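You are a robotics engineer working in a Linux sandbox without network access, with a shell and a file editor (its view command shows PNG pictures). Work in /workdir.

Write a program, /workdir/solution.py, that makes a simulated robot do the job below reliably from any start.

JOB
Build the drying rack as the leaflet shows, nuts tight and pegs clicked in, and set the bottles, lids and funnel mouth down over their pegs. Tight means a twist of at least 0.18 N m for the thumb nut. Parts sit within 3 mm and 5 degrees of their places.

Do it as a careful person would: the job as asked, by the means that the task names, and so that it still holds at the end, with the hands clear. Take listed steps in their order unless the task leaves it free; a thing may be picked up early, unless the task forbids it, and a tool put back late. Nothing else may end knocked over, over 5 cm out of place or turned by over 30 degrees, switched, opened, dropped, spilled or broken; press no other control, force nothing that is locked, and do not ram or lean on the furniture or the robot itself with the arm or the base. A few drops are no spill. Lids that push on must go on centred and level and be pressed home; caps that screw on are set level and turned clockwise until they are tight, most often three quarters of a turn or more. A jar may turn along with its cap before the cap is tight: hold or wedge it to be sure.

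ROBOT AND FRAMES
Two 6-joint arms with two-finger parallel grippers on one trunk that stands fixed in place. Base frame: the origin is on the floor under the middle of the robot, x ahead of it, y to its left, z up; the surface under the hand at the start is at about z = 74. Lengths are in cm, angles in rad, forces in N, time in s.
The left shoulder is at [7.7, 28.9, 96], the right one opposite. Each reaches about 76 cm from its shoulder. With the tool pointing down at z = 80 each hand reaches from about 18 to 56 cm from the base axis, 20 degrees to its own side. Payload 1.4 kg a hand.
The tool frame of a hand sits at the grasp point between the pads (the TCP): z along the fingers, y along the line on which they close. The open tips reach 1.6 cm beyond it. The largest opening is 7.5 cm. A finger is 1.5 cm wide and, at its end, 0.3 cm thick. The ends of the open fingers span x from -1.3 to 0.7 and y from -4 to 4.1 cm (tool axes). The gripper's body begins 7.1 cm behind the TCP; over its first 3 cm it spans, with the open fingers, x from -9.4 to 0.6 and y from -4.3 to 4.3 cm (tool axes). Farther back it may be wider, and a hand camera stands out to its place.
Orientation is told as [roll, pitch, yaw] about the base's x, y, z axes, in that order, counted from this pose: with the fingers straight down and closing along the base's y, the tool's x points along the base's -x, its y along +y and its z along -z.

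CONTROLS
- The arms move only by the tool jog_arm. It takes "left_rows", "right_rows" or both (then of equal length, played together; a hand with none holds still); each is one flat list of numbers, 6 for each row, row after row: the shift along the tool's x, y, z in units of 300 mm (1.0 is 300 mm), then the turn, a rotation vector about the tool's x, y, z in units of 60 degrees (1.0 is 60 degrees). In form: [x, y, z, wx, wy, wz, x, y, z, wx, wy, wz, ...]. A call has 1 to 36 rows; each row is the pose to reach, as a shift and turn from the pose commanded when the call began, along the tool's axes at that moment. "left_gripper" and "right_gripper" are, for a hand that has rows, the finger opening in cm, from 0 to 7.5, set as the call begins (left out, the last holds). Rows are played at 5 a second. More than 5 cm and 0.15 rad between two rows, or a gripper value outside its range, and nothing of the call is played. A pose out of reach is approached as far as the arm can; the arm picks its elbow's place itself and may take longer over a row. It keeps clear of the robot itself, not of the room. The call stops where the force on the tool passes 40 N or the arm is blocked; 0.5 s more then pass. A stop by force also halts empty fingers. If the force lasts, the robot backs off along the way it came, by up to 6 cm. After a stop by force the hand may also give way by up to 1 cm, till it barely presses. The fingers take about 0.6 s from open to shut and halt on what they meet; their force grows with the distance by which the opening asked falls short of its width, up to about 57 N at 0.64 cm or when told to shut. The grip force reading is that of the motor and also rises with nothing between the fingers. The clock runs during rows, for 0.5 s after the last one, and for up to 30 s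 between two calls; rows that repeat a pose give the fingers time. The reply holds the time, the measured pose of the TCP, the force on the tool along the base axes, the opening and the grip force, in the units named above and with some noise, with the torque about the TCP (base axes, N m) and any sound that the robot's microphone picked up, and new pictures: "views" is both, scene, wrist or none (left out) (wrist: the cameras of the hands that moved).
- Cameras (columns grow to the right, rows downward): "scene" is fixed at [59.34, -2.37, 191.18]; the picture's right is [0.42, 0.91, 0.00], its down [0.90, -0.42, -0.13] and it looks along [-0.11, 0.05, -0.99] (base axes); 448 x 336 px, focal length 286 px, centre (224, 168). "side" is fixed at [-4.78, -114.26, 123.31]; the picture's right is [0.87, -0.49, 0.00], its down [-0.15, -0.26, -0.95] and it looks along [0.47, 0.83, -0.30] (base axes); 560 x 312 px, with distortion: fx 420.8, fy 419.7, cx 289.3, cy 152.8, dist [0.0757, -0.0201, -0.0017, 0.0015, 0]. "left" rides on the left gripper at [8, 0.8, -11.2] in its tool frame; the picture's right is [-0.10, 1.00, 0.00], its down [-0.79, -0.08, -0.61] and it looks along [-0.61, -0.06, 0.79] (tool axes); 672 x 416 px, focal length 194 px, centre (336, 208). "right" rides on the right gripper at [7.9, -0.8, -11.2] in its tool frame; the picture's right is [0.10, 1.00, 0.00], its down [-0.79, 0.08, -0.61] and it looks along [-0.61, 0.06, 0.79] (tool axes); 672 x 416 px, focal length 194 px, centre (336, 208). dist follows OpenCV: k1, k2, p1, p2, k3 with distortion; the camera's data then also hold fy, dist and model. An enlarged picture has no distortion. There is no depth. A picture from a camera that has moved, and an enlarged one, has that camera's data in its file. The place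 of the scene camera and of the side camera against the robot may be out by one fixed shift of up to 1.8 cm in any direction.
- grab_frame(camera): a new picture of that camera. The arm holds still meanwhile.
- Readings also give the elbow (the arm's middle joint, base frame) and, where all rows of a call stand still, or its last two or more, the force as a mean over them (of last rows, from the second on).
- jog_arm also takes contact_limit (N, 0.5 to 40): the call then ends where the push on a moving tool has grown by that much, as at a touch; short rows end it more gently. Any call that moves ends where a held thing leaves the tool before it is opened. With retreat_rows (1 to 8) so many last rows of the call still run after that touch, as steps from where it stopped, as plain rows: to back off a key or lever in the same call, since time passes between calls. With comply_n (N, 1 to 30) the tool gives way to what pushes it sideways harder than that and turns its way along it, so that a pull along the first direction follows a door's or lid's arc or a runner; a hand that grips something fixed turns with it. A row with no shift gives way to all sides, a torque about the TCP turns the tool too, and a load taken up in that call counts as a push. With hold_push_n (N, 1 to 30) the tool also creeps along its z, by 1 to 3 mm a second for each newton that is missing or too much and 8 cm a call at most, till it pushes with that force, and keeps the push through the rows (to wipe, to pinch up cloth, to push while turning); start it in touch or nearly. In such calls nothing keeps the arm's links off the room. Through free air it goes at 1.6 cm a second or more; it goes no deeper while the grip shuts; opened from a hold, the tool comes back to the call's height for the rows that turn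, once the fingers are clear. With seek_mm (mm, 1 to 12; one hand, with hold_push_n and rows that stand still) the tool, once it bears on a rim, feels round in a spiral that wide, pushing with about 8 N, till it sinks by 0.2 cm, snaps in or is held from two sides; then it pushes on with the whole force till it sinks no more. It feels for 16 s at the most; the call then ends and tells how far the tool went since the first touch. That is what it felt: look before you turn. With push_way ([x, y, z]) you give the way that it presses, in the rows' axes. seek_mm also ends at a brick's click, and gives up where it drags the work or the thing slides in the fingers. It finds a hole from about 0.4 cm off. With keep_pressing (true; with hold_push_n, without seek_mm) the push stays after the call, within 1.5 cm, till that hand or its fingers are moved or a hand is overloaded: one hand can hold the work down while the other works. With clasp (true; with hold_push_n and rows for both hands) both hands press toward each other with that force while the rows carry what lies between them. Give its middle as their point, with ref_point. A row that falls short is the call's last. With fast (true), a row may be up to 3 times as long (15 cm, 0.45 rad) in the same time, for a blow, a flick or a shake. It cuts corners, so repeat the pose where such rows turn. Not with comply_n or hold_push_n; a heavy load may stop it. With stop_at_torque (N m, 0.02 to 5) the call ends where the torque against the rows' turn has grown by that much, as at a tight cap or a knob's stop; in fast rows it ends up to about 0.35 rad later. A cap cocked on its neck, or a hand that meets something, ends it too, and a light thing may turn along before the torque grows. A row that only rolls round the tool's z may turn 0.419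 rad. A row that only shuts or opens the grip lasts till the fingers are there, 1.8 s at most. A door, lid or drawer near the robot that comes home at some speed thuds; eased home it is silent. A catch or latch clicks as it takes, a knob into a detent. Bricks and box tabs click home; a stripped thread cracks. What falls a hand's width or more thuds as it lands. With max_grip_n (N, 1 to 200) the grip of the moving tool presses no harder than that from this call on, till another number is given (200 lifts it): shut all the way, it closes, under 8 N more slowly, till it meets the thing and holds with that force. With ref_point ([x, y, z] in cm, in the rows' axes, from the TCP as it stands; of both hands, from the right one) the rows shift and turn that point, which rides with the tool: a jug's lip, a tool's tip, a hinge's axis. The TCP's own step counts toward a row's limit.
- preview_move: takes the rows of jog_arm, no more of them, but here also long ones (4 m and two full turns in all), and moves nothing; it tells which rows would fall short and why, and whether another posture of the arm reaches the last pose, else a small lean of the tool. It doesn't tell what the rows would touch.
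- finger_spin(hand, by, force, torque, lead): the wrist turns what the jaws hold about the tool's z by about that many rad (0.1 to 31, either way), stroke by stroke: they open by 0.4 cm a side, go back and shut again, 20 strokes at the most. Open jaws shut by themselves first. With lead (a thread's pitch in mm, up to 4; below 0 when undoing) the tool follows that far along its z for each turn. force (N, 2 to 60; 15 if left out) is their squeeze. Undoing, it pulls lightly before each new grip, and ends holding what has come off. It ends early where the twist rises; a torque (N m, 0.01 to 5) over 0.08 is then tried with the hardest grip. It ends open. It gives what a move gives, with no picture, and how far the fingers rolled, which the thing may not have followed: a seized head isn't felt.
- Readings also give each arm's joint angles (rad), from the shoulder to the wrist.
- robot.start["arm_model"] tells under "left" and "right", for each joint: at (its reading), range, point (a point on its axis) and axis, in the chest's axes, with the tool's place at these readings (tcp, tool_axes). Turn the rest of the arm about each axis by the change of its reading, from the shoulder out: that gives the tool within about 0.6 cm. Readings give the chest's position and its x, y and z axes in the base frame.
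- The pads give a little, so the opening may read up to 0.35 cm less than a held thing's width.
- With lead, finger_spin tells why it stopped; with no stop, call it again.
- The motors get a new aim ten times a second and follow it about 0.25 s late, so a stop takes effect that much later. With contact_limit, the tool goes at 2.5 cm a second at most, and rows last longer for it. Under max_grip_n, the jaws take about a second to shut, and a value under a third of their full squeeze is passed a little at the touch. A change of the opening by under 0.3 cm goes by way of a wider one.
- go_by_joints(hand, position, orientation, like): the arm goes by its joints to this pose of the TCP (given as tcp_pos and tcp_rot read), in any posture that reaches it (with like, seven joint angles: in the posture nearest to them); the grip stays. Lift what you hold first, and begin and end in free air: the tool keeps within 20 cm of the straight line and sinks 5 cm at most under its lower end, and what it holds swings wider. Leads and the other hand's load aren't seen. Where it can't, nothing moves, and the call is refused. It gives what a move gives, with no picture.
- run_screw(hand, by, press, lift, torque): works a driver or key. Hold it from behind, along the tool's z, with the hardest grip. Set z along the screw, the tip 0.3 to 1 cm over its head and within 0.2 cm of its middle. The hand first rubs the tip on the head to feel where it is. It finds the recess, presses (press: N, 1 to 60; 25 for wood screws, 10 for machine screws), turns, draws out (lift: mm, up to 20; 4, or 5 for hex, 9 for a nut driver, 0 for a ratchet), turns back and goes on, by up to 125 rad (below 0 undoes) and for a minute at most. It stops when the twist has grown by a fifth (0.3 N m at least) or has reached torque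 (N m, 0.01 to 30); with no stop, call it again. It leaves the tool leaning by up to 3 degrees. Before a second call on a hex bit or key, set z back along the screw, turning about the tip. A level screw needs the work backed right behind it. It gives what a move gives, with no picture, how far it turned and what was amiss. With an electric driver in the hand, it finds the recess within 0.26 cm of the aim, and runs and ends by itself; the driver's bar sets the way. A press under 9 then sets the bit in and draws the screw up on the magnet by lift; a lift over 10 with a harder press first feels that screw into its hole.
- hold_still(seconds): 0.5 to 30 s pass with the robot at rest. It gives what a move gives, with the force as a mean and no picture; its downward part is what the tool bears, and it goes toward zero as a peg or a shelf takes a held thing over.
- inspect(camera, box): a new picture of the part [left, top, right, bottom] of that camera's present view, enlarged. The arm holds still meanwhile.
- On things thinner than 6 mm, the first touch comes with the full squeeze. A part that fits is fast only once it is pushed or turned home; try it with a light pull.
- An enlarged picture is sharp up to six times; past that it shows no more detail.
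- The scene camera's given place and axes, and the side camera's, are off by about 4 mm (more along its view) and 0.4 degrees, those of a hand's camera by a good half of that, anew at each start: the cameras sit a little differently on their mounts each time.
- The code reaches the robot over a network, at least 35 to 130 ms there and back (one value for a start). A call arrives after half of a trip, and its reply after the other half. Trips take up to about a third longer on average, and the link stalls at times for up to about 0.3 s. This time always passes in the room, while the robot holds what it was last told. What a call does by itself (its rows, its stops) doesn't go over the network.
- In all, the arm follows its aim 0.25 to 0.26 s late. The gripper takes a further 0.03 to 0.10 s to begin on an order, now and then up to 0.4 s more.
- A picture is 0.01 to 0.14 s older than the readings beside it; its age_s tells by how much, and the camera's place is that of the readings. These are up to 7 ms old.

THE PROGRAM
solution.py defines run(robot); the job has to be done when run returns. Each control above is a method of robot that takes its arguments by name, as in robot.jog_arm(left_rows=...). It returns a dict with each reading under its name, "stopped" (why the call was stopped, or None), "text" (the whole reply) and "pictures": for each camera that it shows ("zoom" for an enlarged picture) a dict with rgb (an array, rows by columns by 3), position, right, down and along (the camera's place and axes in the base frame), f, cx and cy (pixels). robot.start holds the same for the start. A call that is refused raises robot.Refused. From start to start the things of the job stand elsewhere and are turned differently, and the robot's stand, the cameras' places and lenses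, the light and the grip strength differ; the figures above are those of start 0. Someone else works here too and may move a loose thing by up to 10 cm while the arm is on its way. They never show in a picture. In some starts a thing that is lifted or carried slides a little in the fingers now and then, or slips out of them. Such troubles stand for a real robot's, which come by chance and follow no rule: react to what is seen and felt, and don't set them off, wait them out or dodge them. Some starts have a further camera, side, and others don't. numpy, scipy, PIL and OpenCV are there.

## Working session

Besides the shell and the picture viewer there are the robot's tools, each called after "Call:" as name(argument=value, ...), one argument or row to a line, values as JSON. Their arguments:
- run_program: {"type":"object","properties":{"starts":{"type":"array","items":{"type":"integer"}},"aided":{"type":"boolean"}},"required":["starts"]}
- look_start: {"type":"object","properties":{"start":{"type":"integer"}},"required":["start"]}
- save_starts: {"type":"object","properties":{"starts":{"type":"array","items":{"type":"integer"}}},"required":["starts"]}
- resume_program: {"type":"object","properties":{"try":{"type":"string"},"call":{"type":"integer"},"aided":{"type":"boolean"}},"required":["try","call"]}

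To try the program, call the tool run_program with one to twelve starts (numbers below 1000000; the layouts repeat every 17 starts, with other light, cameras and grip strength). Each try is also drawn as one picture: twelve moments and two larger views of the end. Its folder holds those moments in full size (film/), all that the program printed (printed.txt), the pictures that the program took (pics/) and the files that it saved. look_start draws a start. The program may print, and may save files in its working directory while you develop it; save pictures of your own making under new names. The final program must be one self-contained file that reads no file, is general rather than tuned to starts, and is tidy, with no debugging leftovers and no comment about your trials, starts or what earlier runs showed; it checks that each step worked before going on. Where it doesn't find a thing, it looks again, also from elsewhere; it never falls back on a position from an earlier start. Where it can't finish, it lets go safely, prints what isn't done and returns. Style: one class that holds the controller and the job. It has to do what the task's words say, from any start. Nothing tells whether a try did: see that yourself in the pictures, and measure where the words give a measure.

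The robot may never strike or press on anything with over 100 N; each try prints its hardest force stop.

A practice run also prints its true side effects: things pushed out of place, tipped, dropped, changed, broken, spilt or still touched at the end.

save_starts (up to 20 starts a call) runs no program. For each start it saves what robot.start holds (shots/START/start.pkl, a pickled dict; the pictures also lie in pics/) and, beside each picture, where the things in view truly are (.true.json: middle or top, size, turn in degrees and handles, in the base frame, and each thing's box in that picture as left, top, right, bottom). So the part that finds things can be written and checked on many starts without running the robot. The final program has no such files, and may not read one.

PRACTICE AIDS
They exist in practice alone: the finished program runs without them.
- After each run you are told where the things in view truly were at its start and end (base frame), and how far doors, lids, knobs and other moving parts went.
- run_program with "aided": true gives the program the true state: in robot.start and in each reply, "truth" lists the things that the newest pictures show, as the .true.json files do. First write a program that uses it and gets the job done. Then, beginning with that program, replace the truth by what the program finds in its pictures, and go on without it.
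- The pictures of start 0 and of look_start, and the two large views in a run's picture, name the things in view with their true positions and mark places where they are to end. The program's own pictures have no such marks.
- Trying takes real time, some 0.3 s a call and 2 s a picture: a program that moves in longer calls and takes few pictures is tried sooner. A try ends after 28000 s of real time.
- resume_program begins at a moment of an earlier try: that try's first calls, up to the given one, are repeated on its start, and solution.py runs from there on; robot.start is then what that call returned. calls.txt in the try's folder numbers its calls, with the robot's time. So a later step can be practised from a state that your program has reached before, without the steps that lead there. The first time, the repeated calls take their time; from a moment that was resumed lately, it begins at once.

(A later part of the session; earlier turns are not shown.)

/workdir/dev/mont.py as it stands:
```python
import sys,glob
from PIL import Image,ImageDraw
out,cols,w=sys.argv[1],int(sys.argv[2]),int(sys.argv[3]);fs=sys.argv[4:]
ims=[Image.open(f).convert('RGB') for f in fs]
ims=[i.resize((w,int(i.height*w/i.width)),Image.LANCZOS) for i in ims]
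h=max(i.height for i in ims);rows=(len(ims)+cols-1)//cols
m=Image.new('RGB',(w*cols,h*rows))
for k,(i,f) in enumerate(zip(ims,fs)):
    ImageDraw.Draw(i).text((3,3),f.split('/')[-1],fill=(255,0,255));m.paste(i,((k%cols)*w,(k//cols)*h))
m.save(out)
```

Call:
run_program(
  starts=[73,74,75,76,77,78,79,80,81,82,83,84],
)

```text
start 73: the program ran to its end; ended at 2022 s after 1118 calls; force stops 0; side effects: none; picture: runs/052_start73/film.png
truly, at the start (base frame, cm): drip pan middle [38.6, 2.0, 76.0], turned -90.0 degrees; peg deck middle [36.1, 30.2, 76.2], turned 0.0 degrees; wide-mouth bottle middle [25.3, -23.1, 76.7], turned 90.0 degrees; deep lid middle [20.9, 43.0, 75.9], turned 48.0 degrees; wide-mouth bottle middle [25.3, -30.7, 76.7], turned 90.0 degrees; deep lid middle [57.3, 28.6, 75.3], turned 11.0 degrees; wide-mouth bottle middle [25.3, -38.3, 76.7], turned 90.0 degrees; deep lid middle [40.0, 41.1, 75.9], turned -54.0 degrees; small funnel middle [52.8, 51.5, 77.3], turned -166.0 degrees; thumb nut middle [34.2, -47.1, 74.8], turned -4.0 degrees; thumb nut middle [51.7, -21.4, 75.4], turned -140.0 degrees; long peg middle [41.7, -48.2, 77.4], turned 9.0 degrees; long peg middle [46.5, -33.4, 78.0], turned -41.0 degrees; long peg middle [19.7, -47.5, 77.4], turned -19.0 degrees; long peg middle [48.6, -26.0, 78.0], turned 133.0 degrees; short peg middle [33.2, -36.7, 76.2], turned 76.0 degrees
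truly, at the end (base frame, cm): drip pan middle [38.4, 2.1, 76.0], turned -90.0 degrees; peg deck middle [38.3, 2.2, 77.2], turned -90.0 degrees; wide-mouth bottle middle [41.5, 11.7, 81.2], turned 165.0 degrees; deep lid middle [34.5, -4.9, 78.1], turned -109.0 degrees; wide-mouth bottle middle [41.4, 5.3, 81.2], turned -73.0 degrees; deep lid middle [34.6, 2.2, 78.1], turned 11.0 degrees; wide-mouth bottle middle [41.5, -0.8, 81.2], turned 35.0 degrees; deep lid middle [34.5, 9.2, 78.1], turned -125.0 degrees; small funnel middle [41.5, -7.0, 80.1], turned 107.0 degrees; thumb nut middle [38.4, -12.1, 77.6], turned 45.0 degrees; thumb nut middle [38.3, 16.3, 77.6], turned -170.0 degrees; long peg middle [41.4, -0.9, 79.1], turned 62.0 degrees; long peg middle [41.4, 5.3, 79.1], turned 10.0 degrees; long peg middle [41.4, -7.2, 79.3], turned 105.0 degrees; long peg middle [41.4, 11.5, 79.1], turned 178.0 degrees; short peg middle [34.5, 2.2, 77.3], turned 156.0 degrees

start 74: the program ran to its end; ended at 1817 s after 1121 calls; force stops 0; side effects: dr long0 on the floor; picture: runs/052_start74/film.png
truly, at the start (base frame, cm): drip pan middle [53.6, 7.0, 76.0], turned -90.0 degrees; peg deck middle [51.1, 35.2, 76.2], turned 0.0 degrees; wide-mouth bottle middle [40.3, -18.1, 76.7], turned 90.0 degrees; deep lid middle [30.5, 42.4, 75.3], turned -171.0 degrees; wide-mouth bottle middle [40.3, -25.7, 76.7], turned 90.0 degrees; deep lid middle [50.3, 48.0, 75.9], turned 124.0 degrees; wide-mouth bottle middle [40.3, -33.3, 76.7], turned 90.0 degrees; deep lid middle [40.0, 16.6, 75.3], turned -110.0 degrees; small funnel middle [75.5, 36.3, 77.3], turned -9.0 degrees; thumb nut middle [69.5, -20.1, 75.0], turned -156.0 degrees; thumb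 nut middle [74.2, -36.9, 74.8], turned -92.0 degrees; long peg middle [37.3, 3.2, 77.4], turned -12.0 degrees; long peg middle [49.1, -40.8, 77.4], turned -72.0 degrees; long peg middle [62.7, -34.8, 78.0], turned 121.0 degrees; long peg middle [32.5, -36.4, 77.4], turned 83.0 degrees; short peg middle [35.2, 22.1, 75.6], turned 42.0 degrees
truly, at the end (base frame, cm): drip pan middle [62.3, 23.8, 76.4], turned 0.0 degrees; peg deck middle [62.2, 23.6, 77.6], turned 0.0 degrees; wide-mouth bottle middle [40.3, -18.1, 76.7], turned 90.0 degrees; deep lid middle [30.5, 42.4, 75.3], turned -171.0 degrees; wide-mouth bottle middle [40.3, -25.7, 76.7], turned 90.0 degrees; deep lid middle [50.1, 48.1, 75.9], turned 125.0 degrees; wide-mouth bottle middle [40.3, -33.3, 76.7], turned 90.0 degrees; deep lid middle [39.6, 16.2, 75.3], turned -111.0 degrees; small funnel middle [75.5, 36.3, 77.3], turned -9.0 degrees; thumb nut middle [76.5, 23.8, 78.0], turned -85.0 degrees; thumb nut middle [48.1, 23.7, 78.0], turned 0.0 degrees; long peg middle [38.0, 16.1, 0.8], turned -171.0 degrees; long peg middle [49.1, -40.8, 77.4], turned -72.0 degrees; long peg middle [62.7, -34.8, 78.0], turned 121.0 degrees; long peg middle [32.5, -36.4, 77.4], turned 83.0 degrees; short peg middle [35.2, 22.1, 75.6], turned 42.0 degrees
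Stopped: the rack is not where it was. Not done: nut, long peg, long peg, long peg, long peg, short peg, short peg, short peg, funnel, bottle, bottle, bottle, lid, lid, lid

start 75: the program ran to its end; ended at 1985 s after 1172 calls; force stops 0; side effects: none; picture: runs/052_start75/film.png
truly, at the start (base frame, cm): drip pan middle [43.6, 2.0, 76.0], turned -90.0 degrees; peg deck middle [38.4, 29.1, 76.2], turned 0.0 degrees; wide-mouth bottle middle [30.3, -23.1, 76.7], turned 90.0 degrees; deep lid middle [48.6, 40.0, 75.9], turned -97.0 degrees; wide-mouth bottle middle [30.3, -30.7, 76.7], turned 90.0 degrees; deep lid middle [32.8, 50.5, 75.3], turned -177.0 degrees; wide-mouth bottle middle [30.3, -38.3, 76.7], turned 90.0 degrees; deep lid middle [36.1, 44.2, 75.9], turned -179.0 degrees; small funnel middle [42.2, 52.4, 77.3], turned 98.0 degrees; thumb nut middle [52.2, -31.3, 75.4], turned 92.0 degrees; thumb nut middle [36.3, -47.9, 74.8], turned -149.0 degrees; long peg middle [37.7, -25.9, 78.0], turned 22.0 degrees; long peg middle [28.2, -48.3, 77.4], turned 13.0 degrees; long peg middle [45.3, -46.9, 77.4], turned 127.0 degrees; long peg middle [43.3, -41.5, 78.0], turned 38.0 degrees; short peg middle [59.5, -42.3, 75.6], turned -124.0 degrees
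truly, at the end (base frame, cm): drip pan middle [43.3, 1.9, 76.0], turned -89.0 degrees; peg deck middle [43.2, 1.9, 77.2], turned -89.0 degrees; wide-mouth bottle middle [46.1, 11.3, 81.2], turned -115.0 degrees; deep lid middle [39.2, 8.9, 78.1], turned -113.0 degrees; wide-mouth bottle middle [46.2, 5.0, 81.2], turned -82.0 degrees; deep lid middle [39.5, 1.9, 78.1], turned 135.0 degrees; wide-mouth bottle middle [46.2, -1.2, 81.2], turned -92.0 degrees; deep lid middle [39.6, -5.2, 78.1], turned 64.0 degrees; small funnel middle [46.5, -7.2, 80.1], turned 24.0 degrees; thumb nut middle [43.5, -12.3, 77.6], turned -175.0 degrees; thumb nut middle [43.1, 16.1, 77.6], turned -131.0 degrees; long peg middle [46.3, -1.1, 79.2], turned 50.0 degrees; long peg middle [46.4, -7.3, 79.2], turned 82.0 degrees; long peg middle [46.3, 5.1, 79.2], turned -169.0 degrees; long peg middle [46.2, 11.3, 79.1], turned 102.0 degrees; short peg middle [39.3, 8.9, 77.3], turned -77.0 degrees

start 76: the program ran to its end; ended at 1760 s after 1036 calls; force stops 0; side effects: none; picture: runs/052_start76/film.png
truly, at the start (base frame, cm): drip pan middle [53.6, 2.0, 76.0], turned -90.0 degrees; peg deck middle [51.1, 30.2, 76.2], turned 0.0 degrees; wide-mouth bottle middle [40.3, -23.1, 76.7], turned 90.0 degrees; deep lid middle [32.3, 18.4, 75.3], turned 129.0 degrees; wide-mouth bottle middle [40.3, -30.7, 76.7], turned 90.0 degrees; deep lid middle [30.9, 34.2, 75.3], turned 110.0 degrees; wide-mouth bottle middle [40.3, -38.3, 76.7], turned 90.0 degrees; deep lid middle [45.3, 53.2, 75.3], turned -26.0 degrees; small funnel middle [62.1, 42.0, 77.9], turned -90.0 degrees; thumb nut middle [56.6, -46.9, 74.8], turned -60.0 degrees; thumb nut middle [67.3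, -11.8, 74.8], turned -14.0 degrees; long peg middle [35.2, -6.3, 77.4], turned 82.0 degrees; long peg middle [67.5, -35.8, 78.0], turned -153.0 degrees; long peg middle [31.3, -27.5, 77.4], turned 82.0 degrees; long peg middle [40.2, -44.7, 77.4], turned -90.0 degrees; short peg middle [29.5, -31.6, 74.9], turned -88.0 degrees
truly, at the end (base frame, cm): drip pan middle [53.1, 1.8, 76.0], turned -91.0 degrees; peg deck middle [53.1, 1.9, 77.2], turned -91.0 degrees; wide-mouth bottle middle [56.4, 11.1, 81.2], turned 175.0 degrees; deep lid middle [49.4, 1.9, 78.1], turned 146.0 degrees; wide-mouth bottle middle [56.2, 4.9, 81.2], turned -151.0 degrees; deep lid middle [49.2, -5.1, 78.1], turned 106.0 degrees; wide-mouth bottle middle [56.1, -1.3, 81.2], turned -7.0 degrees; deep lid middle [49.3, 8.9, 78.1], turned -53.0 degrees; small funnel middle [56.2, -7.5, 80.1], turned -140.0 degrees; thumb nut middle [53.0, -12.4, 77.6], turned -103.0 degrees; thumb nut middle [53.3, 16.0, 77.6], turned -41.0 degrees; long peg middle [56.3, 11.1, 79.1], turned 114.0 degrees; long peg middle [56.1, -1.3, 79.1], turned -116.0 degrees; long peg middle [56.0, -7.5, 79.1], turned 71.0 degrees; long peg middle [56.2, 4.9, 79.1], turned -33.0 degrees; short peg middle [49.2, -5.1, 77.3], turned 50.0 degrees

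start 77: the program ran to its end; ended at 3137 s after 2046 calls; force stops 0; side effects: none; picture: runs/052_start77/film.png
truly, at the start (base frame, cm): drip pan middle [53.6, 7.0, 76.0], turned -90.0 degrees; peg deck middle [51.1, 35.2, 76.2], turned 0.0 degrees; wide-mouth bottle middle [40.3, -18.1, 76.7], turned 90.0 degrees; deep lid middle [30.8, 38.0, 75.3], turned -175.0 degrees; wide-mouth bottle middle [40.3, -25.7, 76.7], turned 90.0 degrees; deep lid middle [35.8, 45.8, 75.9], turned 53.0 degrees; wide-mouth bottle middle [40.3, -33.3, 76.7], turned 90.0 degrees; deep lid middle [52.7, 50.0, 75.9], turned 40.0 degrees; small funnel middle [65.3, 47.8, 77.9], turned -105.0 degrees; thumb nut middle [33.2, -6.5, 74.8], turned 116.0 degrees; thumb nut middle [41.1, -41.7, 74.8], turned -74.0 degrees; long peg middle [66.1, 5.6, 77.4], turned -29.0 degrees; long peg middle [30.4, -25.9, 77.4], turned -131.0 degrees; long peg middle [64.9, -19.5, 78.0], turned 107.0 degrees; long peg middle [30.2, -33.0, 77.4], turned -120.0 degrees; short peg middle [49.2, -42.9, 75.6], turned 33.0 degrees
truly, at the end (base frame, cm): drip pan middle [53.0, 6.9, 76.0], turned -90.0 degrees; peg deck middle [52.9, 7.0, 77.2], turned -90.0 degrees; wide-mouth bottle middle [56.0, 16.3, 81.2], turned 172.0 degrees; deep lid middle [30.8, 38.0, 75.3], turned -175.0 degrees; wide-mouth bottle middle [56.0, 10.2, 81.2], turned -53.0 degrees; deep lid middle [35.8, 45.8, 75.9], turned 53.0 degrees; wide-mouth bottle middle [55.9, 3.7, 81.2], turned -5.0 degrees; deep lid middle [52.7, 50.0, 75.9], turned 40.0 degrees; small funnel middle [56.1, -2.4, 80.1], turned -155.0 degrees; thumb nut middle [52.9, -7.3, 77.6], turned 45.0 degrees; thumb nut middle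 [53.1, 21.1, 77.6], turned -60.0 degrees; long peg middle [56.0, 10.0, 79.1], turned -27.0 degrees; long peg middle [56.1, 16.2, 79.1], turned -81.0 degrees; long peg middle [56.0, 3.8, 79.1], turned 140.0 degrees; long peg middle [56.0, -2.4, 79.1], turned -42.0 degrees; short peg middle [49.1, 0.0, 77.3], turned 108.0 degrees
Stopped: no bottle was found. Not done: bottle, lid, lid, lid

start 78: the program ran to its end; ended at 2912 s after 1729 calls; force stops 0; side effects: none; picture: runs/052_start78/film.png
truly, at the start (base frame, cm): drip pan middle [53.6, 7.0, 76.0], turned -90.0 degrees; peg deck middle [50.2, 34.3, 76.2], turned 0.0 degrees; wide-mouth bottle middle [40.3, -18.1, 76.7], turned 90.0 degrees; deep lid middle [63.0, 48.0, 75.9], turned -141.0 degrees; wide-mouth bottle middle [40.3, -25.7, 76.7], turned 90.0 degrees; deep lid middle [34.8, 16.3, 75.3], turned 155.0 degrees; wide-mouth bottle middle [40.3, -33.3, 76.7], turned 90.0 degrees; deep lid middle [74.4, 30.1, 75.3], turned 119.0 degrees; small funnel middle [44.3, 55.3, 77.3], turned -136.0 degrees; thumb nut middle [66.6, -22.0, 75.4], turned -90.0 degrees; thumb nut middle [34.3, -42.7, 74.8], turned -104.0 degrees; long peg middle [62.7, -26.0, 75.4], turned 81.0 degrees; long peg middle [38.4, 3.9, 77.4], turned -149.0 degrees; long peg middle [30.3, -33.5, 77.4], turned 123.0 degrees; long peg middle [70.3, -16.4, 77.4], turned -178.0 degrees; short peg middle [60.2, -41.3, 75.6], turned 57.0 degrees
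truly, at the end (base frame, cm): drip pan middle [53.2, 7.0, 76.0], turned -90.0 degrees; peg deck middle [53.2, 7.0, 77.2], turned -90.0 degrees; wide-mouth bottle middle [56.2, 16.5, 81.2], turned 175.0 degrees; deep lid middle [49.4, 7.1, 78.1], turned -171.0 degrees; wide-mouth bottle middle [56.3, 10.2, 81.2], turned -117.0 degrees; deep lid middle [49.4, 14.0, 78.1], turned 176.0 degrees; wide-mouth bottle middle [56.4, 4.0, 81.2], turned -7.0 degrees; deep lid middle [49.5, 0.0, 78.1], turned 85.0 degrees; small funnel middle [56.5, -2.2, 80.1], turned 159.0 degrees; thumb nut middle [53.3, 21.2, 77.6], turned -95.0 degrees; thumb nut middle [53.2, -7.2, 77.6], turned 162.0 degrees; long peg middle [56.3, -2.2, 79.2], turned -157.0 degrees; long peg middle [56.3, 16.3, 79.1], turned -126.0 degrees; long peg middle [56.2, 4.0, 79.2], turned 153.0 degrees; long peg middle [56.3, 10.1, 79.1], turned -148.0 degrees; short peg middle [49.4, 0.0, 77.3], turned 73.0 degrees

start 79: the program ran to its end; ended at 2060 s after 1195 calls; force stops 0; side effects: none; picture: runs/052_start79/film.png
truly, at the start (base frame, cm): drip pan middle [38.6, -8.0, 76.0], turned -90.0 degrees; peg deck middle [36.1, 20.2, 76.2], turned 0.0 degrees; wide-mouth bottle middle [25.3, -33.1, 76.7], turned 90.0 degrees; deep lid middle [29.3, 42.3, 75.3], turned 164.0 degrees; wide-mouth bottle middle [25.3, -40.7, 76.7], turned 90.0 degrees; deep lid middle [37.5, 41.2, 75.3], turned -169.0 degrees; wide-mouth bottle middle [25.3, -48.3, 76.7], turned 90.0 degrees; deep lid middle [21.2, 30.2, 75.9], turned 74.0 degrees; small funnel middle [62.5, 22.1, 77.3], turned 129.0 degrees; thumb nut middle [52.3, -33.0, 75.4], turned 162.0 degrees; thumb nut middle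 [51.0, -43.0, 75.4], turned -63.0 degrees; long peg middle [22.0, -55.9, 77.4], turned 21.0 degrees; long peg middle [18.2, -16.3, 77.4], turned 6.0 degrees; long peg middle [27.1, -53.8, 77.4], turned 132.0 degrees; long peg middle [40.4, -56.6, 77.4], turned -141.0 degrees; short peg middle [26.1, -17.5, 75.6], turned -100.0 degrees
truly, at the end (base frame, cm): drip pan middle [38.4, -8.1, 76.0], turned -90.0 degrees; peg deck middle [38.3, -8.0, 77.2], turned -90.0 degrees; wide-mouth bottle middle [41.4, -4.9, 81.2], turned -97.0 degrees; deep lid middle [34.6, -8.0, 78.1], turned 98.0 degrees; wide-mouth bottle middle [41.4, -11.2, 81.2], turned -91.0 degrees; deep lid middle [34.5, -1.0, 78.1], turned 110.0 degrees; wide-mouth bottle middle [41.4, 1.4, 81.2], turned -135.0 degrees; deep lid middle [34.5, -15.2, 78.1], turned -88.0 degrees; small funnel middle [41.5, -17.3, 80.1], turned 85.0 degrees; thumb nut middle [38.3, 6.1, 77.6], turned -157.0 degrees; thumb nut middle [38.5, -22.3, 77.6], turned -47.0 degrees; long peg middle [41.4, -4.9, 79.1], turned 111.0 degrees; long peg middle [41.5, -17.3, 79.1], turned 97.0 degrees; long peg middle [41.5, -11.1, 79.2], turned -174.0 degrees; long peg middle [41.4, 1.3, 79.2], turned -63.0 degrees; short peg middle [34.6, -15.1, 77.3], turned -119.0 degrees

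start 80: the program ran to its end; ended at 1756 s after 961 calls; force stops 0; side effects: none; picture: runs/052_start80/film.png
truly, at the start (base frame, cm): drip pan middle [43.6, 2.0, 76.0], turned -90.0 degrees; peg deck middle [41.1, 30.2, 76.2], turned 0.0 degrees; wide-mouth bottle middle [30.3, -23.1, 76.7], turned 90.0 degrees; deep lid middle [39.5, 52.8, 75.3], turned -106.0 degrees; wide-mouth bottle middle [30.3, -30.7, 76.7], turned 90.0 degrees; deep lid middle [23.0, 7.5, 75.3], turned 132.0 degrees; wide-mouth bottle middle [30.3, -38.3, 76.7], turned 90.0 degrees; deep lid middle [27.8, 52.3, 75.3], turned 141.0 degrees; small funnel middle [49.6, 52.1, 77.3], turned -15.0 degrees; thumb nut middle [29.7, -45.6, 74.8], turned -50.0 degrees; thumb nut middle [56.6, -47.5, 74.8], turned -117.0 degrees; long peg middle [60.0, -25.2, 77.4], turned 129.0 degrees; long peg middle [64.5, -40.6, 77.4], turned 156.0 degrees; long peg middle [43.1, -40.2, 76.4], turned 16.0 degrees; long peg middle [58.5, -32.8, 78.3], turned 99.0 degrees; short peg middle [57.0, -17.0, 75.6], turned -9.0 degrees
truly, at the end (base frame, cm): drip pan middle [43.4, 1.9, 76.0], turned -90.0 degrees; peg deck middle [43.3, 2.0, 77.2], turned -90.0 degrees; wide-mouth bottle middle [46.4, 11.2, 81.2], turned -134.0 degrees; deep lid middle [39.5, 8.9, 78.1], turned -144.0 degrees; wide-mouth bottle middle [46.4, 5.1, 81.2], turned -62.0 degrees; deep lid middle [39.6, -4.9, 78.1], turned 64.0 degrees; wide-mouth bottle middle [46.5, -1.1, 81.2], turned -96.0 degrees; deep lid middle [39.5, 1.9, 78.1], turned 71.0 degrees; small funnel middle [46.4, -7.3, 80.1], turned -85.0 degrees; thumb nut middle [43.4, -12.3, 77.6], turned 59.0 degrees; thumb nut middle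 [43.4, 16.1, 77.6], turned -42.0 degrees; long peg middle [46.4, 11.3, 79.1], turned 168.0 degrees; long peg middle [46.4, -1.1, 79.1], turned -157.0 degrees; long peg middle [46.5, -7.3, 79.1], turned -24.0 degrees; long peg middle [46.4, 5.1, 79.2], turned 145.0 degrees; short peg middle [39.5, -5.0, 77.3], turned 10.0 degrees

start 81: the program ran to its end; ended at 2089 s after 1149 calls; force stops 0; side effects: none; picture: runs/052_start81/film.png
truly, at the start (base frame, cm): drip pan middle [43.6, -3.0, 76.0], turned -90.0 degrees; peg deck middle [41.2, 24.7, 76.2], turned -2.0 degrees; wide-mouth bottle middle [30.3, -28.1, 76.7], turned 90.0 degrees; deep lid middle [43.0, 35.7, 75.9], turned -16.0 degrees; wide-mouth bottle middle [30.3, -35.7, 76.7], turned 90.0 degrees; deep lid middle [61.4, 49.0, 75.3], turned -71.0 degrees; wide-mouth bottle middle [30.3, -43.3, 76.7], turned 90.0 degrees; deep lid middle [29.5, 6.0, 75.3], turned 129.0 degrees; small funnel middle [55.1, 36.2, 77.9], turned -95.0 degrees; thumb nut middle [51.6, -45.8, 75.4], turned 138.0 degrees; thumb nut middle [56.6, -17.0, 74.8], turned -91.0 degrees; long peg middle [57.6, -33.4, 78.0], turned 42.0 degrees; long peg middle [22.1, -12.4, 77.4], turned -97.0 degrees; long peg middle [20.3, -38.3, 77.4], turned 174.0 degrees; long peg middle [40.2, -52.8, 77.4], turned -103.0 degrees; short peg middle [51.0, -35.0, 76.2], turned -97.0 degrees
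truly, at the end (base frame, cm): drip pan middle [43.3, -3.2, 76.0], turned -90.0 degrees; peg deck middle [43.2, -3.1, 77.2], turned -90.0 degrees; wide-mouth bottle middle [46.4, 6.2, 81.2], turned -108.0 degrees; deep lid middle [39.4, -10.0, 78.1], turned -60.0 degrees; wide-mouth bottle middle [46.3, -6.1, 81.2], turned -74.0 degrees; deep lid middle [39.5, -3.0, 78.1], turned -104.0 degrees; wide-mouth bottle middle [46.3, 0.0, 81.2], turned 17.0 degrees; deep lid middle [39.4, 3.9, 78.1], turned 103.0 degrees; small funnel middle [46.3, -12.3, 80.1], turned -149.0 degrees; thumb nut middle [43.3, -17.4, 77.6], turned -165.0 degrees; thumb nut middle [43.4, 11.0, 77.6], turned -81.0 degrees; long peg middle [46.3, 0.0, 79.1], turned 81.0 degrees; long peg middle [46.3, -6.1, 79.1], turned -9.0 degrees; long peg middle [46.3, -12.3, 79.2], turned -45.0 degrees; long peg middle [46.4, 6.3, 79.2], turned -30.0 degrees; short peg middle [39.5, 4.0, 77.3], turned -45.0 degrees

start 82: the program ran to its end; ended at 1892 s after 1061 calls; force stops 0; side effects: none; picture: runs/052_start82/film.png
truly, at the start (base frame, cm): drip pan middle [43.6, -3.0, 76.0], turned -90.0 degrees; peg deck middle [41.1, 25.2, 76.2], turned 0.0 degrees; wide-mouth bottle middle [30.3, -28.1, 76.7], turned 90.0 degrees; deep lid middle [41.0, 44.9, 75.3], turned -144.0 degrees; wide-mouth bottle middle [30.3, -35.7, 76.7], turned 90.0 degrees; deep lid middle [30.7, 47.3, 75.3], turned 39.0 degrees; wide-mouth bottle middle [30.3, -43.3, 76.7], turned 90.0 degrees; deep lid middle [27.7, 38.3, 75.9], turned 9.0 degrees; small funnel middle [69.6, 24.0, 77.3], turned -79.0 degrees; thumb nut middle [60.6, -44.9, 74.8], turned -41.0 degrees; thumb nut middle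 [37.9, -56.0, 74.8], turned 160.0 degrees; long peg middle [24.7, -1.7, 77.4], turned 177.0 degrees; long peg middle [57.4, -10.9, 77.4], turned -166.0 degrees; long peg middle [42.4, -48.9, 77.4], turned -177.0 degrees; long peg middle [61.8, -36.2, 77.4], turned 36.0 degrees; short peg middle [26.1, -22.1, 75.6], turned 155.0 degrees
truly, at the end (base frame, cm): drip pan middle [43.2, -3.1, 76.0], turned -90.0 degrees; peg deck middle [43.1, -3.0, 77.2], turned -90.0 degrees; wide-mouth bottle middle [46.2, 6.3, 81.2], turned -134.0 degrees; deep lid middle [39.4, -3.0, 78.1], turned 148.0 degrees; wide-mouth bottle middle [46.2, 0.2, 81.2], turned -81.0 degrees; deep lid middle [39.3, 4.0, 78.1], turned -49.0 degrees; wide-mouth bottle middle [46.3, -6.1, 81.2], turned -70.0 degrees; deep lid middle [39.4, -10.1, 78.1], turned -108.0 degrees; small funnel middle [46.2, -12.3, 80.1], turned -118.0 degrees; thumb nut middle [43.2, 11.1, 77.6], turned -2.0 degrees; thumb nut middle [43.3, -17.3, 77.6], turned -77.0 degrees; long peg middle [46.2, 6.3, 79.1], turned -153.0 degrees; long peg middle [46.3, -6.1, 79.1], turned -155.0 degrees; long peg middle [46.2, 0.1, 79.1], turned -112.0 degrees; long peg middle [46.3, -12.3, 79.1], turned 64.0 degrees; short peg middle [39.4, -10.0, 77.4], turned 165.0 degrees

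start 83: the program ran to its end; ended at 2156 s after 1336 calls; force stops 0; side effects: none; picture: runs/052_start83/film.png
truly, at the start (base frame, cm): drip pan middle [43.6, 7.0, 76.0], turned -90.0 degrees; peg deck middle [41.1, 35.2, 76.2], turned 0.0 degrees; wide-mouth bottle middle [30.3, -18.1, 76.7], turned 90.0 degrees; deep lid middle [63.1, 36.0, 75.3], turned -7.0 degrees; wide-mouth bottle middle [30.3, -25.7, 76.7], turned 90.0 degrees; deep lid middle [23.3, 20.0, 75.3], turned -132.0 degrees; wide-mouth bottle middle [30.3, -33.3, 76.7], turned 90.0 degrees; deep lid middle [36.5, 57.9, 75.3], turned -44.0 degrees; small funnel middle [72.3, 38.9, 77.3], turned 99.0 degrees; thumb nut middle [30.9, 4.5, 74.8], turned 106.0 degrees; thumb nut middle [72.4, -23.6, 74.8], turned 157.0 degrees; long peg middle [21.4, -34.0, 77.4], turned 176.0 degrees; long peg middle [49.8, -24.2, 78.0], turned -45.0 degrees; long peg middle [23.1, -10.9, 77.4], turned 97.0 degrees; long peg middle [20.3, -20.0, 77.4], turned -47.0 degrees; short peg middle [21.3, -25.9, 75.6], turned 91.0 degrees
truly, at the end (base frame, cm): drip pan middle [43.3, 6.6, 76.0], turned -90.0 degrees; peg deck middle [43.2, 6.7, 77.2], turned -90.0 degrees; wide-mouth bottle middle [46.5, 16.0, 81.2], turned -103.0 degrees; deep lid middle [39.4, 6.7, 78.1], turned -15.0 degrees; wide-mouth bottle middle [46.3, 9.8, 81.2], turned -88.0 degrees; deep lid middle [39.2, -0.2, 78.1], turned 142.0 degrees; wide-mouth bottle middle [46.1, 3.6, 81.2], turned -103.0 degrees; deep lid middle [39.3, 13.8, 78.1], turned -97.0 degrees; small funnel middle [46.2, -2.6, 80.1], turned 56.0 degrees; thumb nut middle [43.2, -7.6, 77.6], turned 36.0 degrees; thumb nut middle [43.4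, 20.8, 77.6], turned -179.0 degrees; long peg middle [46.3, 3.6, 79.2], turned 5.0 degrees; long peg middle [46.3, 9.8, 79.1], turned -8.0 degrees; long peg middle [46.4, 16.0, 79.2], turned 129.0 degrees; long peg middle [46.2, -2.6, 79.2], turned 95.0 degrees; short peg middle [39.4, 6.7, 77.3], turned -131.0 degrees

start 84: the program ran to its end; ended at 1933 s after 1133 calls; force stops 0; side effects: none; picture: runs/052_start84/film.png
truly, at the start (base frame, cm): drip pan middle [43.6, 7.0, 76.0], turned -90.0 degrees; peg deck middle [41.1, 35.2, 76.2], turned 0.0 degrees; wide-mouth bottle middle [30.3, -18.1, 76.7], turned 90.0 degrees; deep lid middle [43.9, 57.9, 75.3], turned -67.0 degrees; wide-mouth bottle middle [30.3, -25.7, 76.7], turned 90.0 degrees; deep lid middle [20.5, 40.5, 75.3], turned -134.0 degrees; wide-mouth bottle middle [30.3, -33.3, 76.7], turned 90.0 degrees; deep lid middle [30.7, 45.9, 75.9], turned 178.0 degrees; small funnel middle [63.6, 53.3, 77.3], turned 155.0 degrees; thumb nut middle [59.5, -31.3, 75.0], turned -159.0 degrees; thumb nut middle [54.5, -43.0, 74.8], turned -137.0 degrees; long peg middle [23.6, 3.6, 77.4], turned 170.0 degrees; long peg middle [59.0, 14.0, 77.4], turned 179.0 degrees; long peg middle [55.6, -8.9, 77.4], turned -46.0 degrees; long peg middle [44.7, -42.4, 77.4], turned -173.0 degrees; short peg middle [33.8, -41.8, 75.6], turned 111.0 degrees
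truly, at the end (base frame, cm): drip pan middle [43.2, 6.8, 76.0], turned -90.0 degrees; peg deck middle [43.1, 6.8, 77.2], turned -90.0 degrees; wide-mouth bottle middle [46.2, 16.2, 81.2], turned -102.0 degrees; deep lid middle [39.3, 6.8, 78.1], turned -108.0 degrees; wide-mouth bottle middle [46.1, 9.9, 81.2], turned -92.0 degrees; deep lid middle [39.2, -0.2, 78.1], turned 148.0 degrees; wide-mouth bottle middle [46.2, 3.8, 81.2], turned -89.0 degrees; deep lid middle [39.3, 13.8, 78.1], turned 75.0 degrees; small funnel middle [46.3, -2.4, 80.1], turned 96.0 degrees; thumb nut middle [43.2, 21.0, 77.6], turned -130.0 degrees; thumb nut middle [43.2, -7.4, 77.6], turned -152.0 degrees; long peg middle [46.2, 16.1, 79.1], turned -154.0 degrees; long peg middle [46.2, -2.4, 79.2], turned 177.0 degrees; long peg middle [46.2, 3.7, 79.1], turned -29.0 degrees; long peg middle [46.2, 9.9, 79.1], turned -109.0 degrees; short peg middle [39.3, 6.8, 77.3], turned -135.0 degrees
```

View /workdir/runs/052_start74/film.png

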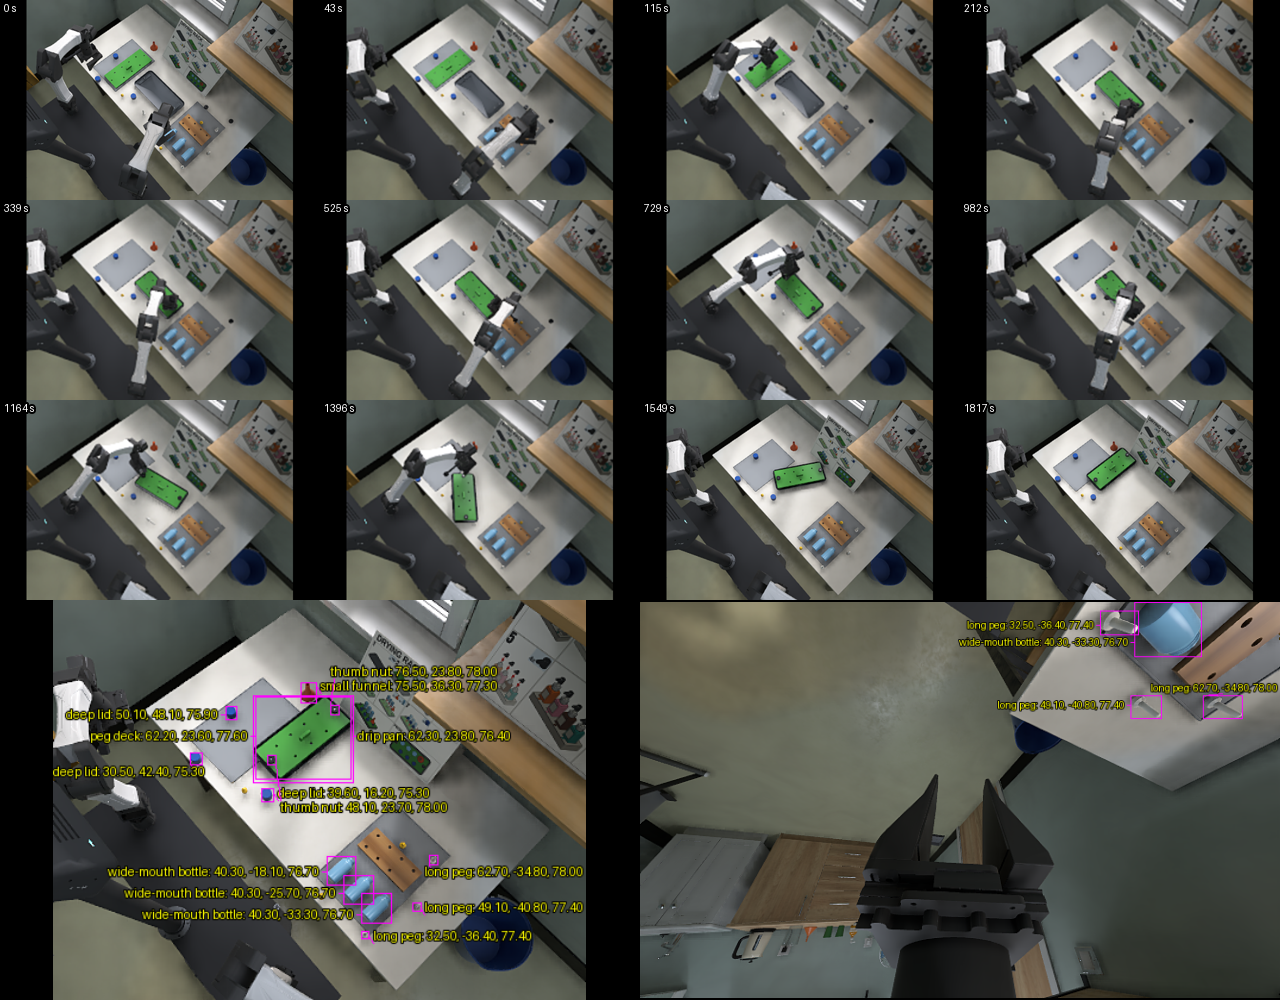

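```bash
cd /workdir; head -c 600 runs/052_start74/calls.txt; echo; sed -n 300,330p runs/052_start74/calls.txt | cut -c1-200; ls runs/052_start74/film runs/052_start77/film; ls runs/052_start74/pics | wc -l
```

```text
1 3.0 s jog_arm
2 6.2 s jog_arm
3 6.2 s grab_frame
4 7.4 s grab_frame
5 7.4 s inspect
6 7.5 s inspect
7 7.5 s inspect
8 7.6 s inspect
9 7.6 s inspect
10 7.7 s inspect
11 7.7 s inspect
12 7.8 s inspect
13 11.1 s jog_arm
14 11.2 s grab_frame
15 11.2 s inspect
16 11.3 s inspect
17 14.4 s jog_arm
18 14.5 s grab_frame
19 14.6 s inspect
20 14.6 s inspect
21 17.8 s jog_arm
22 17.8 s grab_frame
23 17.9 s inspect
24 17.9 s inspect
25 21.7 s jog_arm
26 21.8 s grab_frame
27 21.8 s inspect
28 21.9 s inspect
29 25.0 s jog_arm
30 25.1 s grab_frame
31 25.1 s inspect
32 25.2 s inspect
33 28.8 s jog_arm
34 28.
300 563.8 s jog_arm
301 563.9 s inspect
302 565.1 s jog_arm
303 566.7 s jog_arm
304 566.8 s inspect
305 568.0 s jog_arm
306 569.1 s jog_arm
307 570.0 s jog_arm
308 571.0 s jog_arm
309 573.5 s jog_arm
310 574.5 s jog_arm
311 576.6 s jog_arm
312 576.7 s inspect
313 585.7 s jog_arm
314 586.5 s jog_arm
315 586.5 s inspect
316 588.3 s jog_arm
317 589.6 s jog_arm
318 590.4 s jog_arm
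319 591.9 s jog_arm
320 593.0 s jog_arm
321 595.2 s jog_arm
322 602.8 s jog_arm
323 607.8 s jog_arm
324 607.8 s inspect
325 613.2 s jog_arm
326 613.2 s inspect
327 614.3 s jog_arm
328 615.9 s jog_arm
329 616.0 s inspect
330 617.0 s jog_arm
runs/052_start74/film:
00_0s.png
01_43s.png
02_115s.png
03_212s.png
04_339s.png
05_525s.png
06_729s.png
07_982s.png
08_1164s.png
09_1396s.png
10_1549s.png
11_1817s.png

runs/052_start77/film:
00_0s.png
01_106s.png
02_232s.png
03_373s.png
04_708s.png
05_1068s.png
06_1421s.png
07_1846s.png
08_2343s.png
09_2645s.png
10_2892s.png
11_3137s.png
1034
```

```bash
cd /workdir && python3 - <<'E'
import itertools
L=[l.split() for l in open('runs/052_start74/calls.txt')]
out=[];
for k,g in itertools.groupby(L[320:],key=lambda l:'J' if l[3]=='jog_arm' else ('P' if l[3] in('inspect','grab_frame') else l[3])):
    g=list(g);out.append((k,len(g),g[0][0],g[-1][1]))
s=''
for k,n,c,t in out:
    if k=='J' and n<=1: s+='j';continue
    if k=='P': s+=f'p{n}' if n!=3 else 'T';continue
    s+=f' {k[0] if k=="J" else k}{n}(#{c},{float(t):.0f}) '
print(s)
E
ls runs/052_start74/pics | sed -n 330,345p
```

```text
 J3(#321,608) p1jp1 J2(#327,616) p1 J7(#330,626) p1 J2(#338,632) p2jp2 J7(#345,657) p2jp2 J30(#357,735) p2 J32(#389,809) p2 J53(#423,910) p2 hold_still1(#478,912) p2 J10(#481,932) p9jTjTjTjTjTjTjT J2(#528,963) p1 hold_still1(#531,964) TjTjTjTjTjTjT J2(#559,1003) p1 J2(#562,1006) p1 J6(#565,1015) p1 J2(#572,1021) p2 hold_still1(#576,1023) p2 hold_still1(#579,1025) p2 hold_still1(#582,1027) p2 J2(#585,1034) p1 J7(#588,1050) p9jTjTjTjTjTjTjT J2(#632,1084) TjTjTjTjTjTjT J2(#661,1147) p1 J2(#664,1155) p1 hold_still1(#667,1157) p1 J2(#669,1160) p1 J4(#672,1167) p1 J2(#677,1174) p2 hold_still1(#681,1176) p2 hold_still1(#684,1178) p2 hold_still1(#687,1180) p2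 J2(#690,1188) p1 J7(#693,1204) p9jTjTjTjTjTjTjT J2(#737,1237) TjTjTjTjTjTjT J2(#766,1299) p1 J3(#769,1308) p9jTjTjTjTjTjTjT J2(#809,1340) TjTjTjTjTjT J2(#834,1396) p1 J3(#837,1404) p9jTjTjTjTjTjTjT J2(#877,1439) TjTjTjTjTjTjT J2(#906,1500) p1 J2(#909,1504) p1 J4(#912,1511) p1 J2(#917,1520) p2 hold_still1(#921,1522) p2 hold_still1(#924,1523) p2 hold_still1(#927,1525) p2 J2(#930,1533) p1 J7(#933,1549) p9jTjTjTjTjTjTjT J2(#977,1582) TjTjTjTjTjTjT J2(#1006,1642) p1 J2(#1009,1646) p1 J4(#1012,1653) p1 J2(#1017,1660) p2 hold_still1(#1021,1662) p2 hold_still1(#1024,1663) p2 hold_still1(#1027,1665) p2 J2(#1030,1671) p1 J7(#1033,1685) p9jTjTjTjT J2(#1065,1708) TjTjTjTjT J2(#1086,1764) p1 hold_still1(#1089,1765) p1 J2(#1091,1769) p1 J4(#1094,1776) p1 J2(#1099,1786) p2 hold_still1(#1103,1788) p2 hold_still1(#1106,1790) p2 hold_still1(#1109,1791) p2 J2(#1112,1801) p1 J7(#1115,1817) 
1160_zoom.png
1162_right.json
1162_right.png
1163_zoom.json
1163_zoom.png
1165_right.json
1165_right.png
1166_zoom.json
1166_zoom.png
1169_zoom.json
1169_zoom.png
117_left.json
117_left.png
122_zoom.json
122_zoom.png
124_zoom.json
```

```bash
cd /workdir/runs/052_start74/pics && ls | grep png | sort -n | awk -F_ '$1>=385 && $1<=492' | tr '\n' ' '; cd /workdir; sed -n 423,492p runs/052_start74/calls.txt | awk '{printf "%s:%s ",$1,$2}'; python3 dev/mont.py /tmp/m.png 4 450 $(cd runs/052_start74/pics; ls | grep png | sort -n | awk -F_ '$1>=420 && $1<=492' | head -8 | sed 's|^|runs/052_start74/pics/|')
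```

```text
392_left.png 393_zoom.png 395_left.png 396_zoom.png 429_left.png 430_zoom.png 465_left.png 466_zoom.png 423:811.2 424:815.5 425:816.5 426:817.4 427:818.6 428:823.5 429:826.4 430:827.3 431:828.4 432:833.3 433:836.4 434:837.4 435:838.4 436:839.4 437:840.3 438:841.5 439:846.8 440:849.0 441:850.6 442:852.1 443:852.9 444:853.8 445:858.7 446:861.6 447:862.6 448:863.5 449:864.7 450:865.6 451:867.2 452:868.5 453:870.1 454:871.5 455:873.0 456:874.6 457:876.1 458:877.7 459:879.3 460:880.8 461:882.4 462:883.9 463:885.5 464:887.1 465:888.6 466:890.2 467:891.5 468:893.1 469:894.6 470:896.2 471:896.9 472:898.1 473:902.2 474:904.4 475:910.2 476:910.2 477:910.3 478:912.0 479:912.0 480:912.1 481:914.1 482:918.5 483:919.8 484:920.8 485:921.7 486:922.7 487:923.8 488:925.0 489:927.1 490:931.9 491:932.0 492:932.0 
```

View /tmp/m.png

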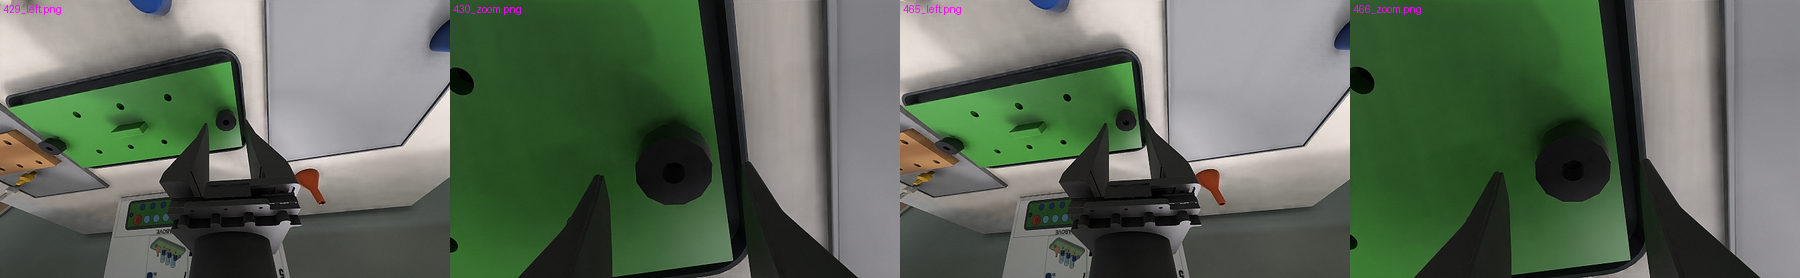

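```bash
cd /workdir && F=$(cd runs/052_start74/pics; ls | grep png | sort -n | awk -F_ '$1>=500 && $1<=545' | head -5; ls | grep png | sort -n | awk -F_ '$1>=596 && $1<=640' | grep -v scene| tail -n +1 | head -40 | tr '\n' ' ' >&2); echo $F; python3 dev/mont.py /tmp/m.png 3 600 $(for f in $F; do echo runs/052_start74/pics/$f; done); cat runs/052_start74/pics/465_left.json
```

```text
522_left.png 523_zoom.png 525_left.png 526_zoom.png 537_scene.png
{"position": [45.55, 22.83, 92.81], "right": [0.2534, 0.9673, 0.0087], "down": [0.7249, -0.1959, 0.6604], "along": [0.6405, -0.1611, -0.7509], "f": 193.8, "cx": 336.0, "cy": 208.0, "age_s": 0.104}596_zoom.png 599_right.png 600_zoom.png 601_zoom.png 603_right.png 604_zoom.png 605_zoom.png 608_zoom.png 611_zoom.png 618_zoom.png 621_left.png 622_zoom.png 624_left.png 625_zoom.png 627_left.png 628_zoom.png 630_left.png 631_zoom.png 635_zoom.png 
```

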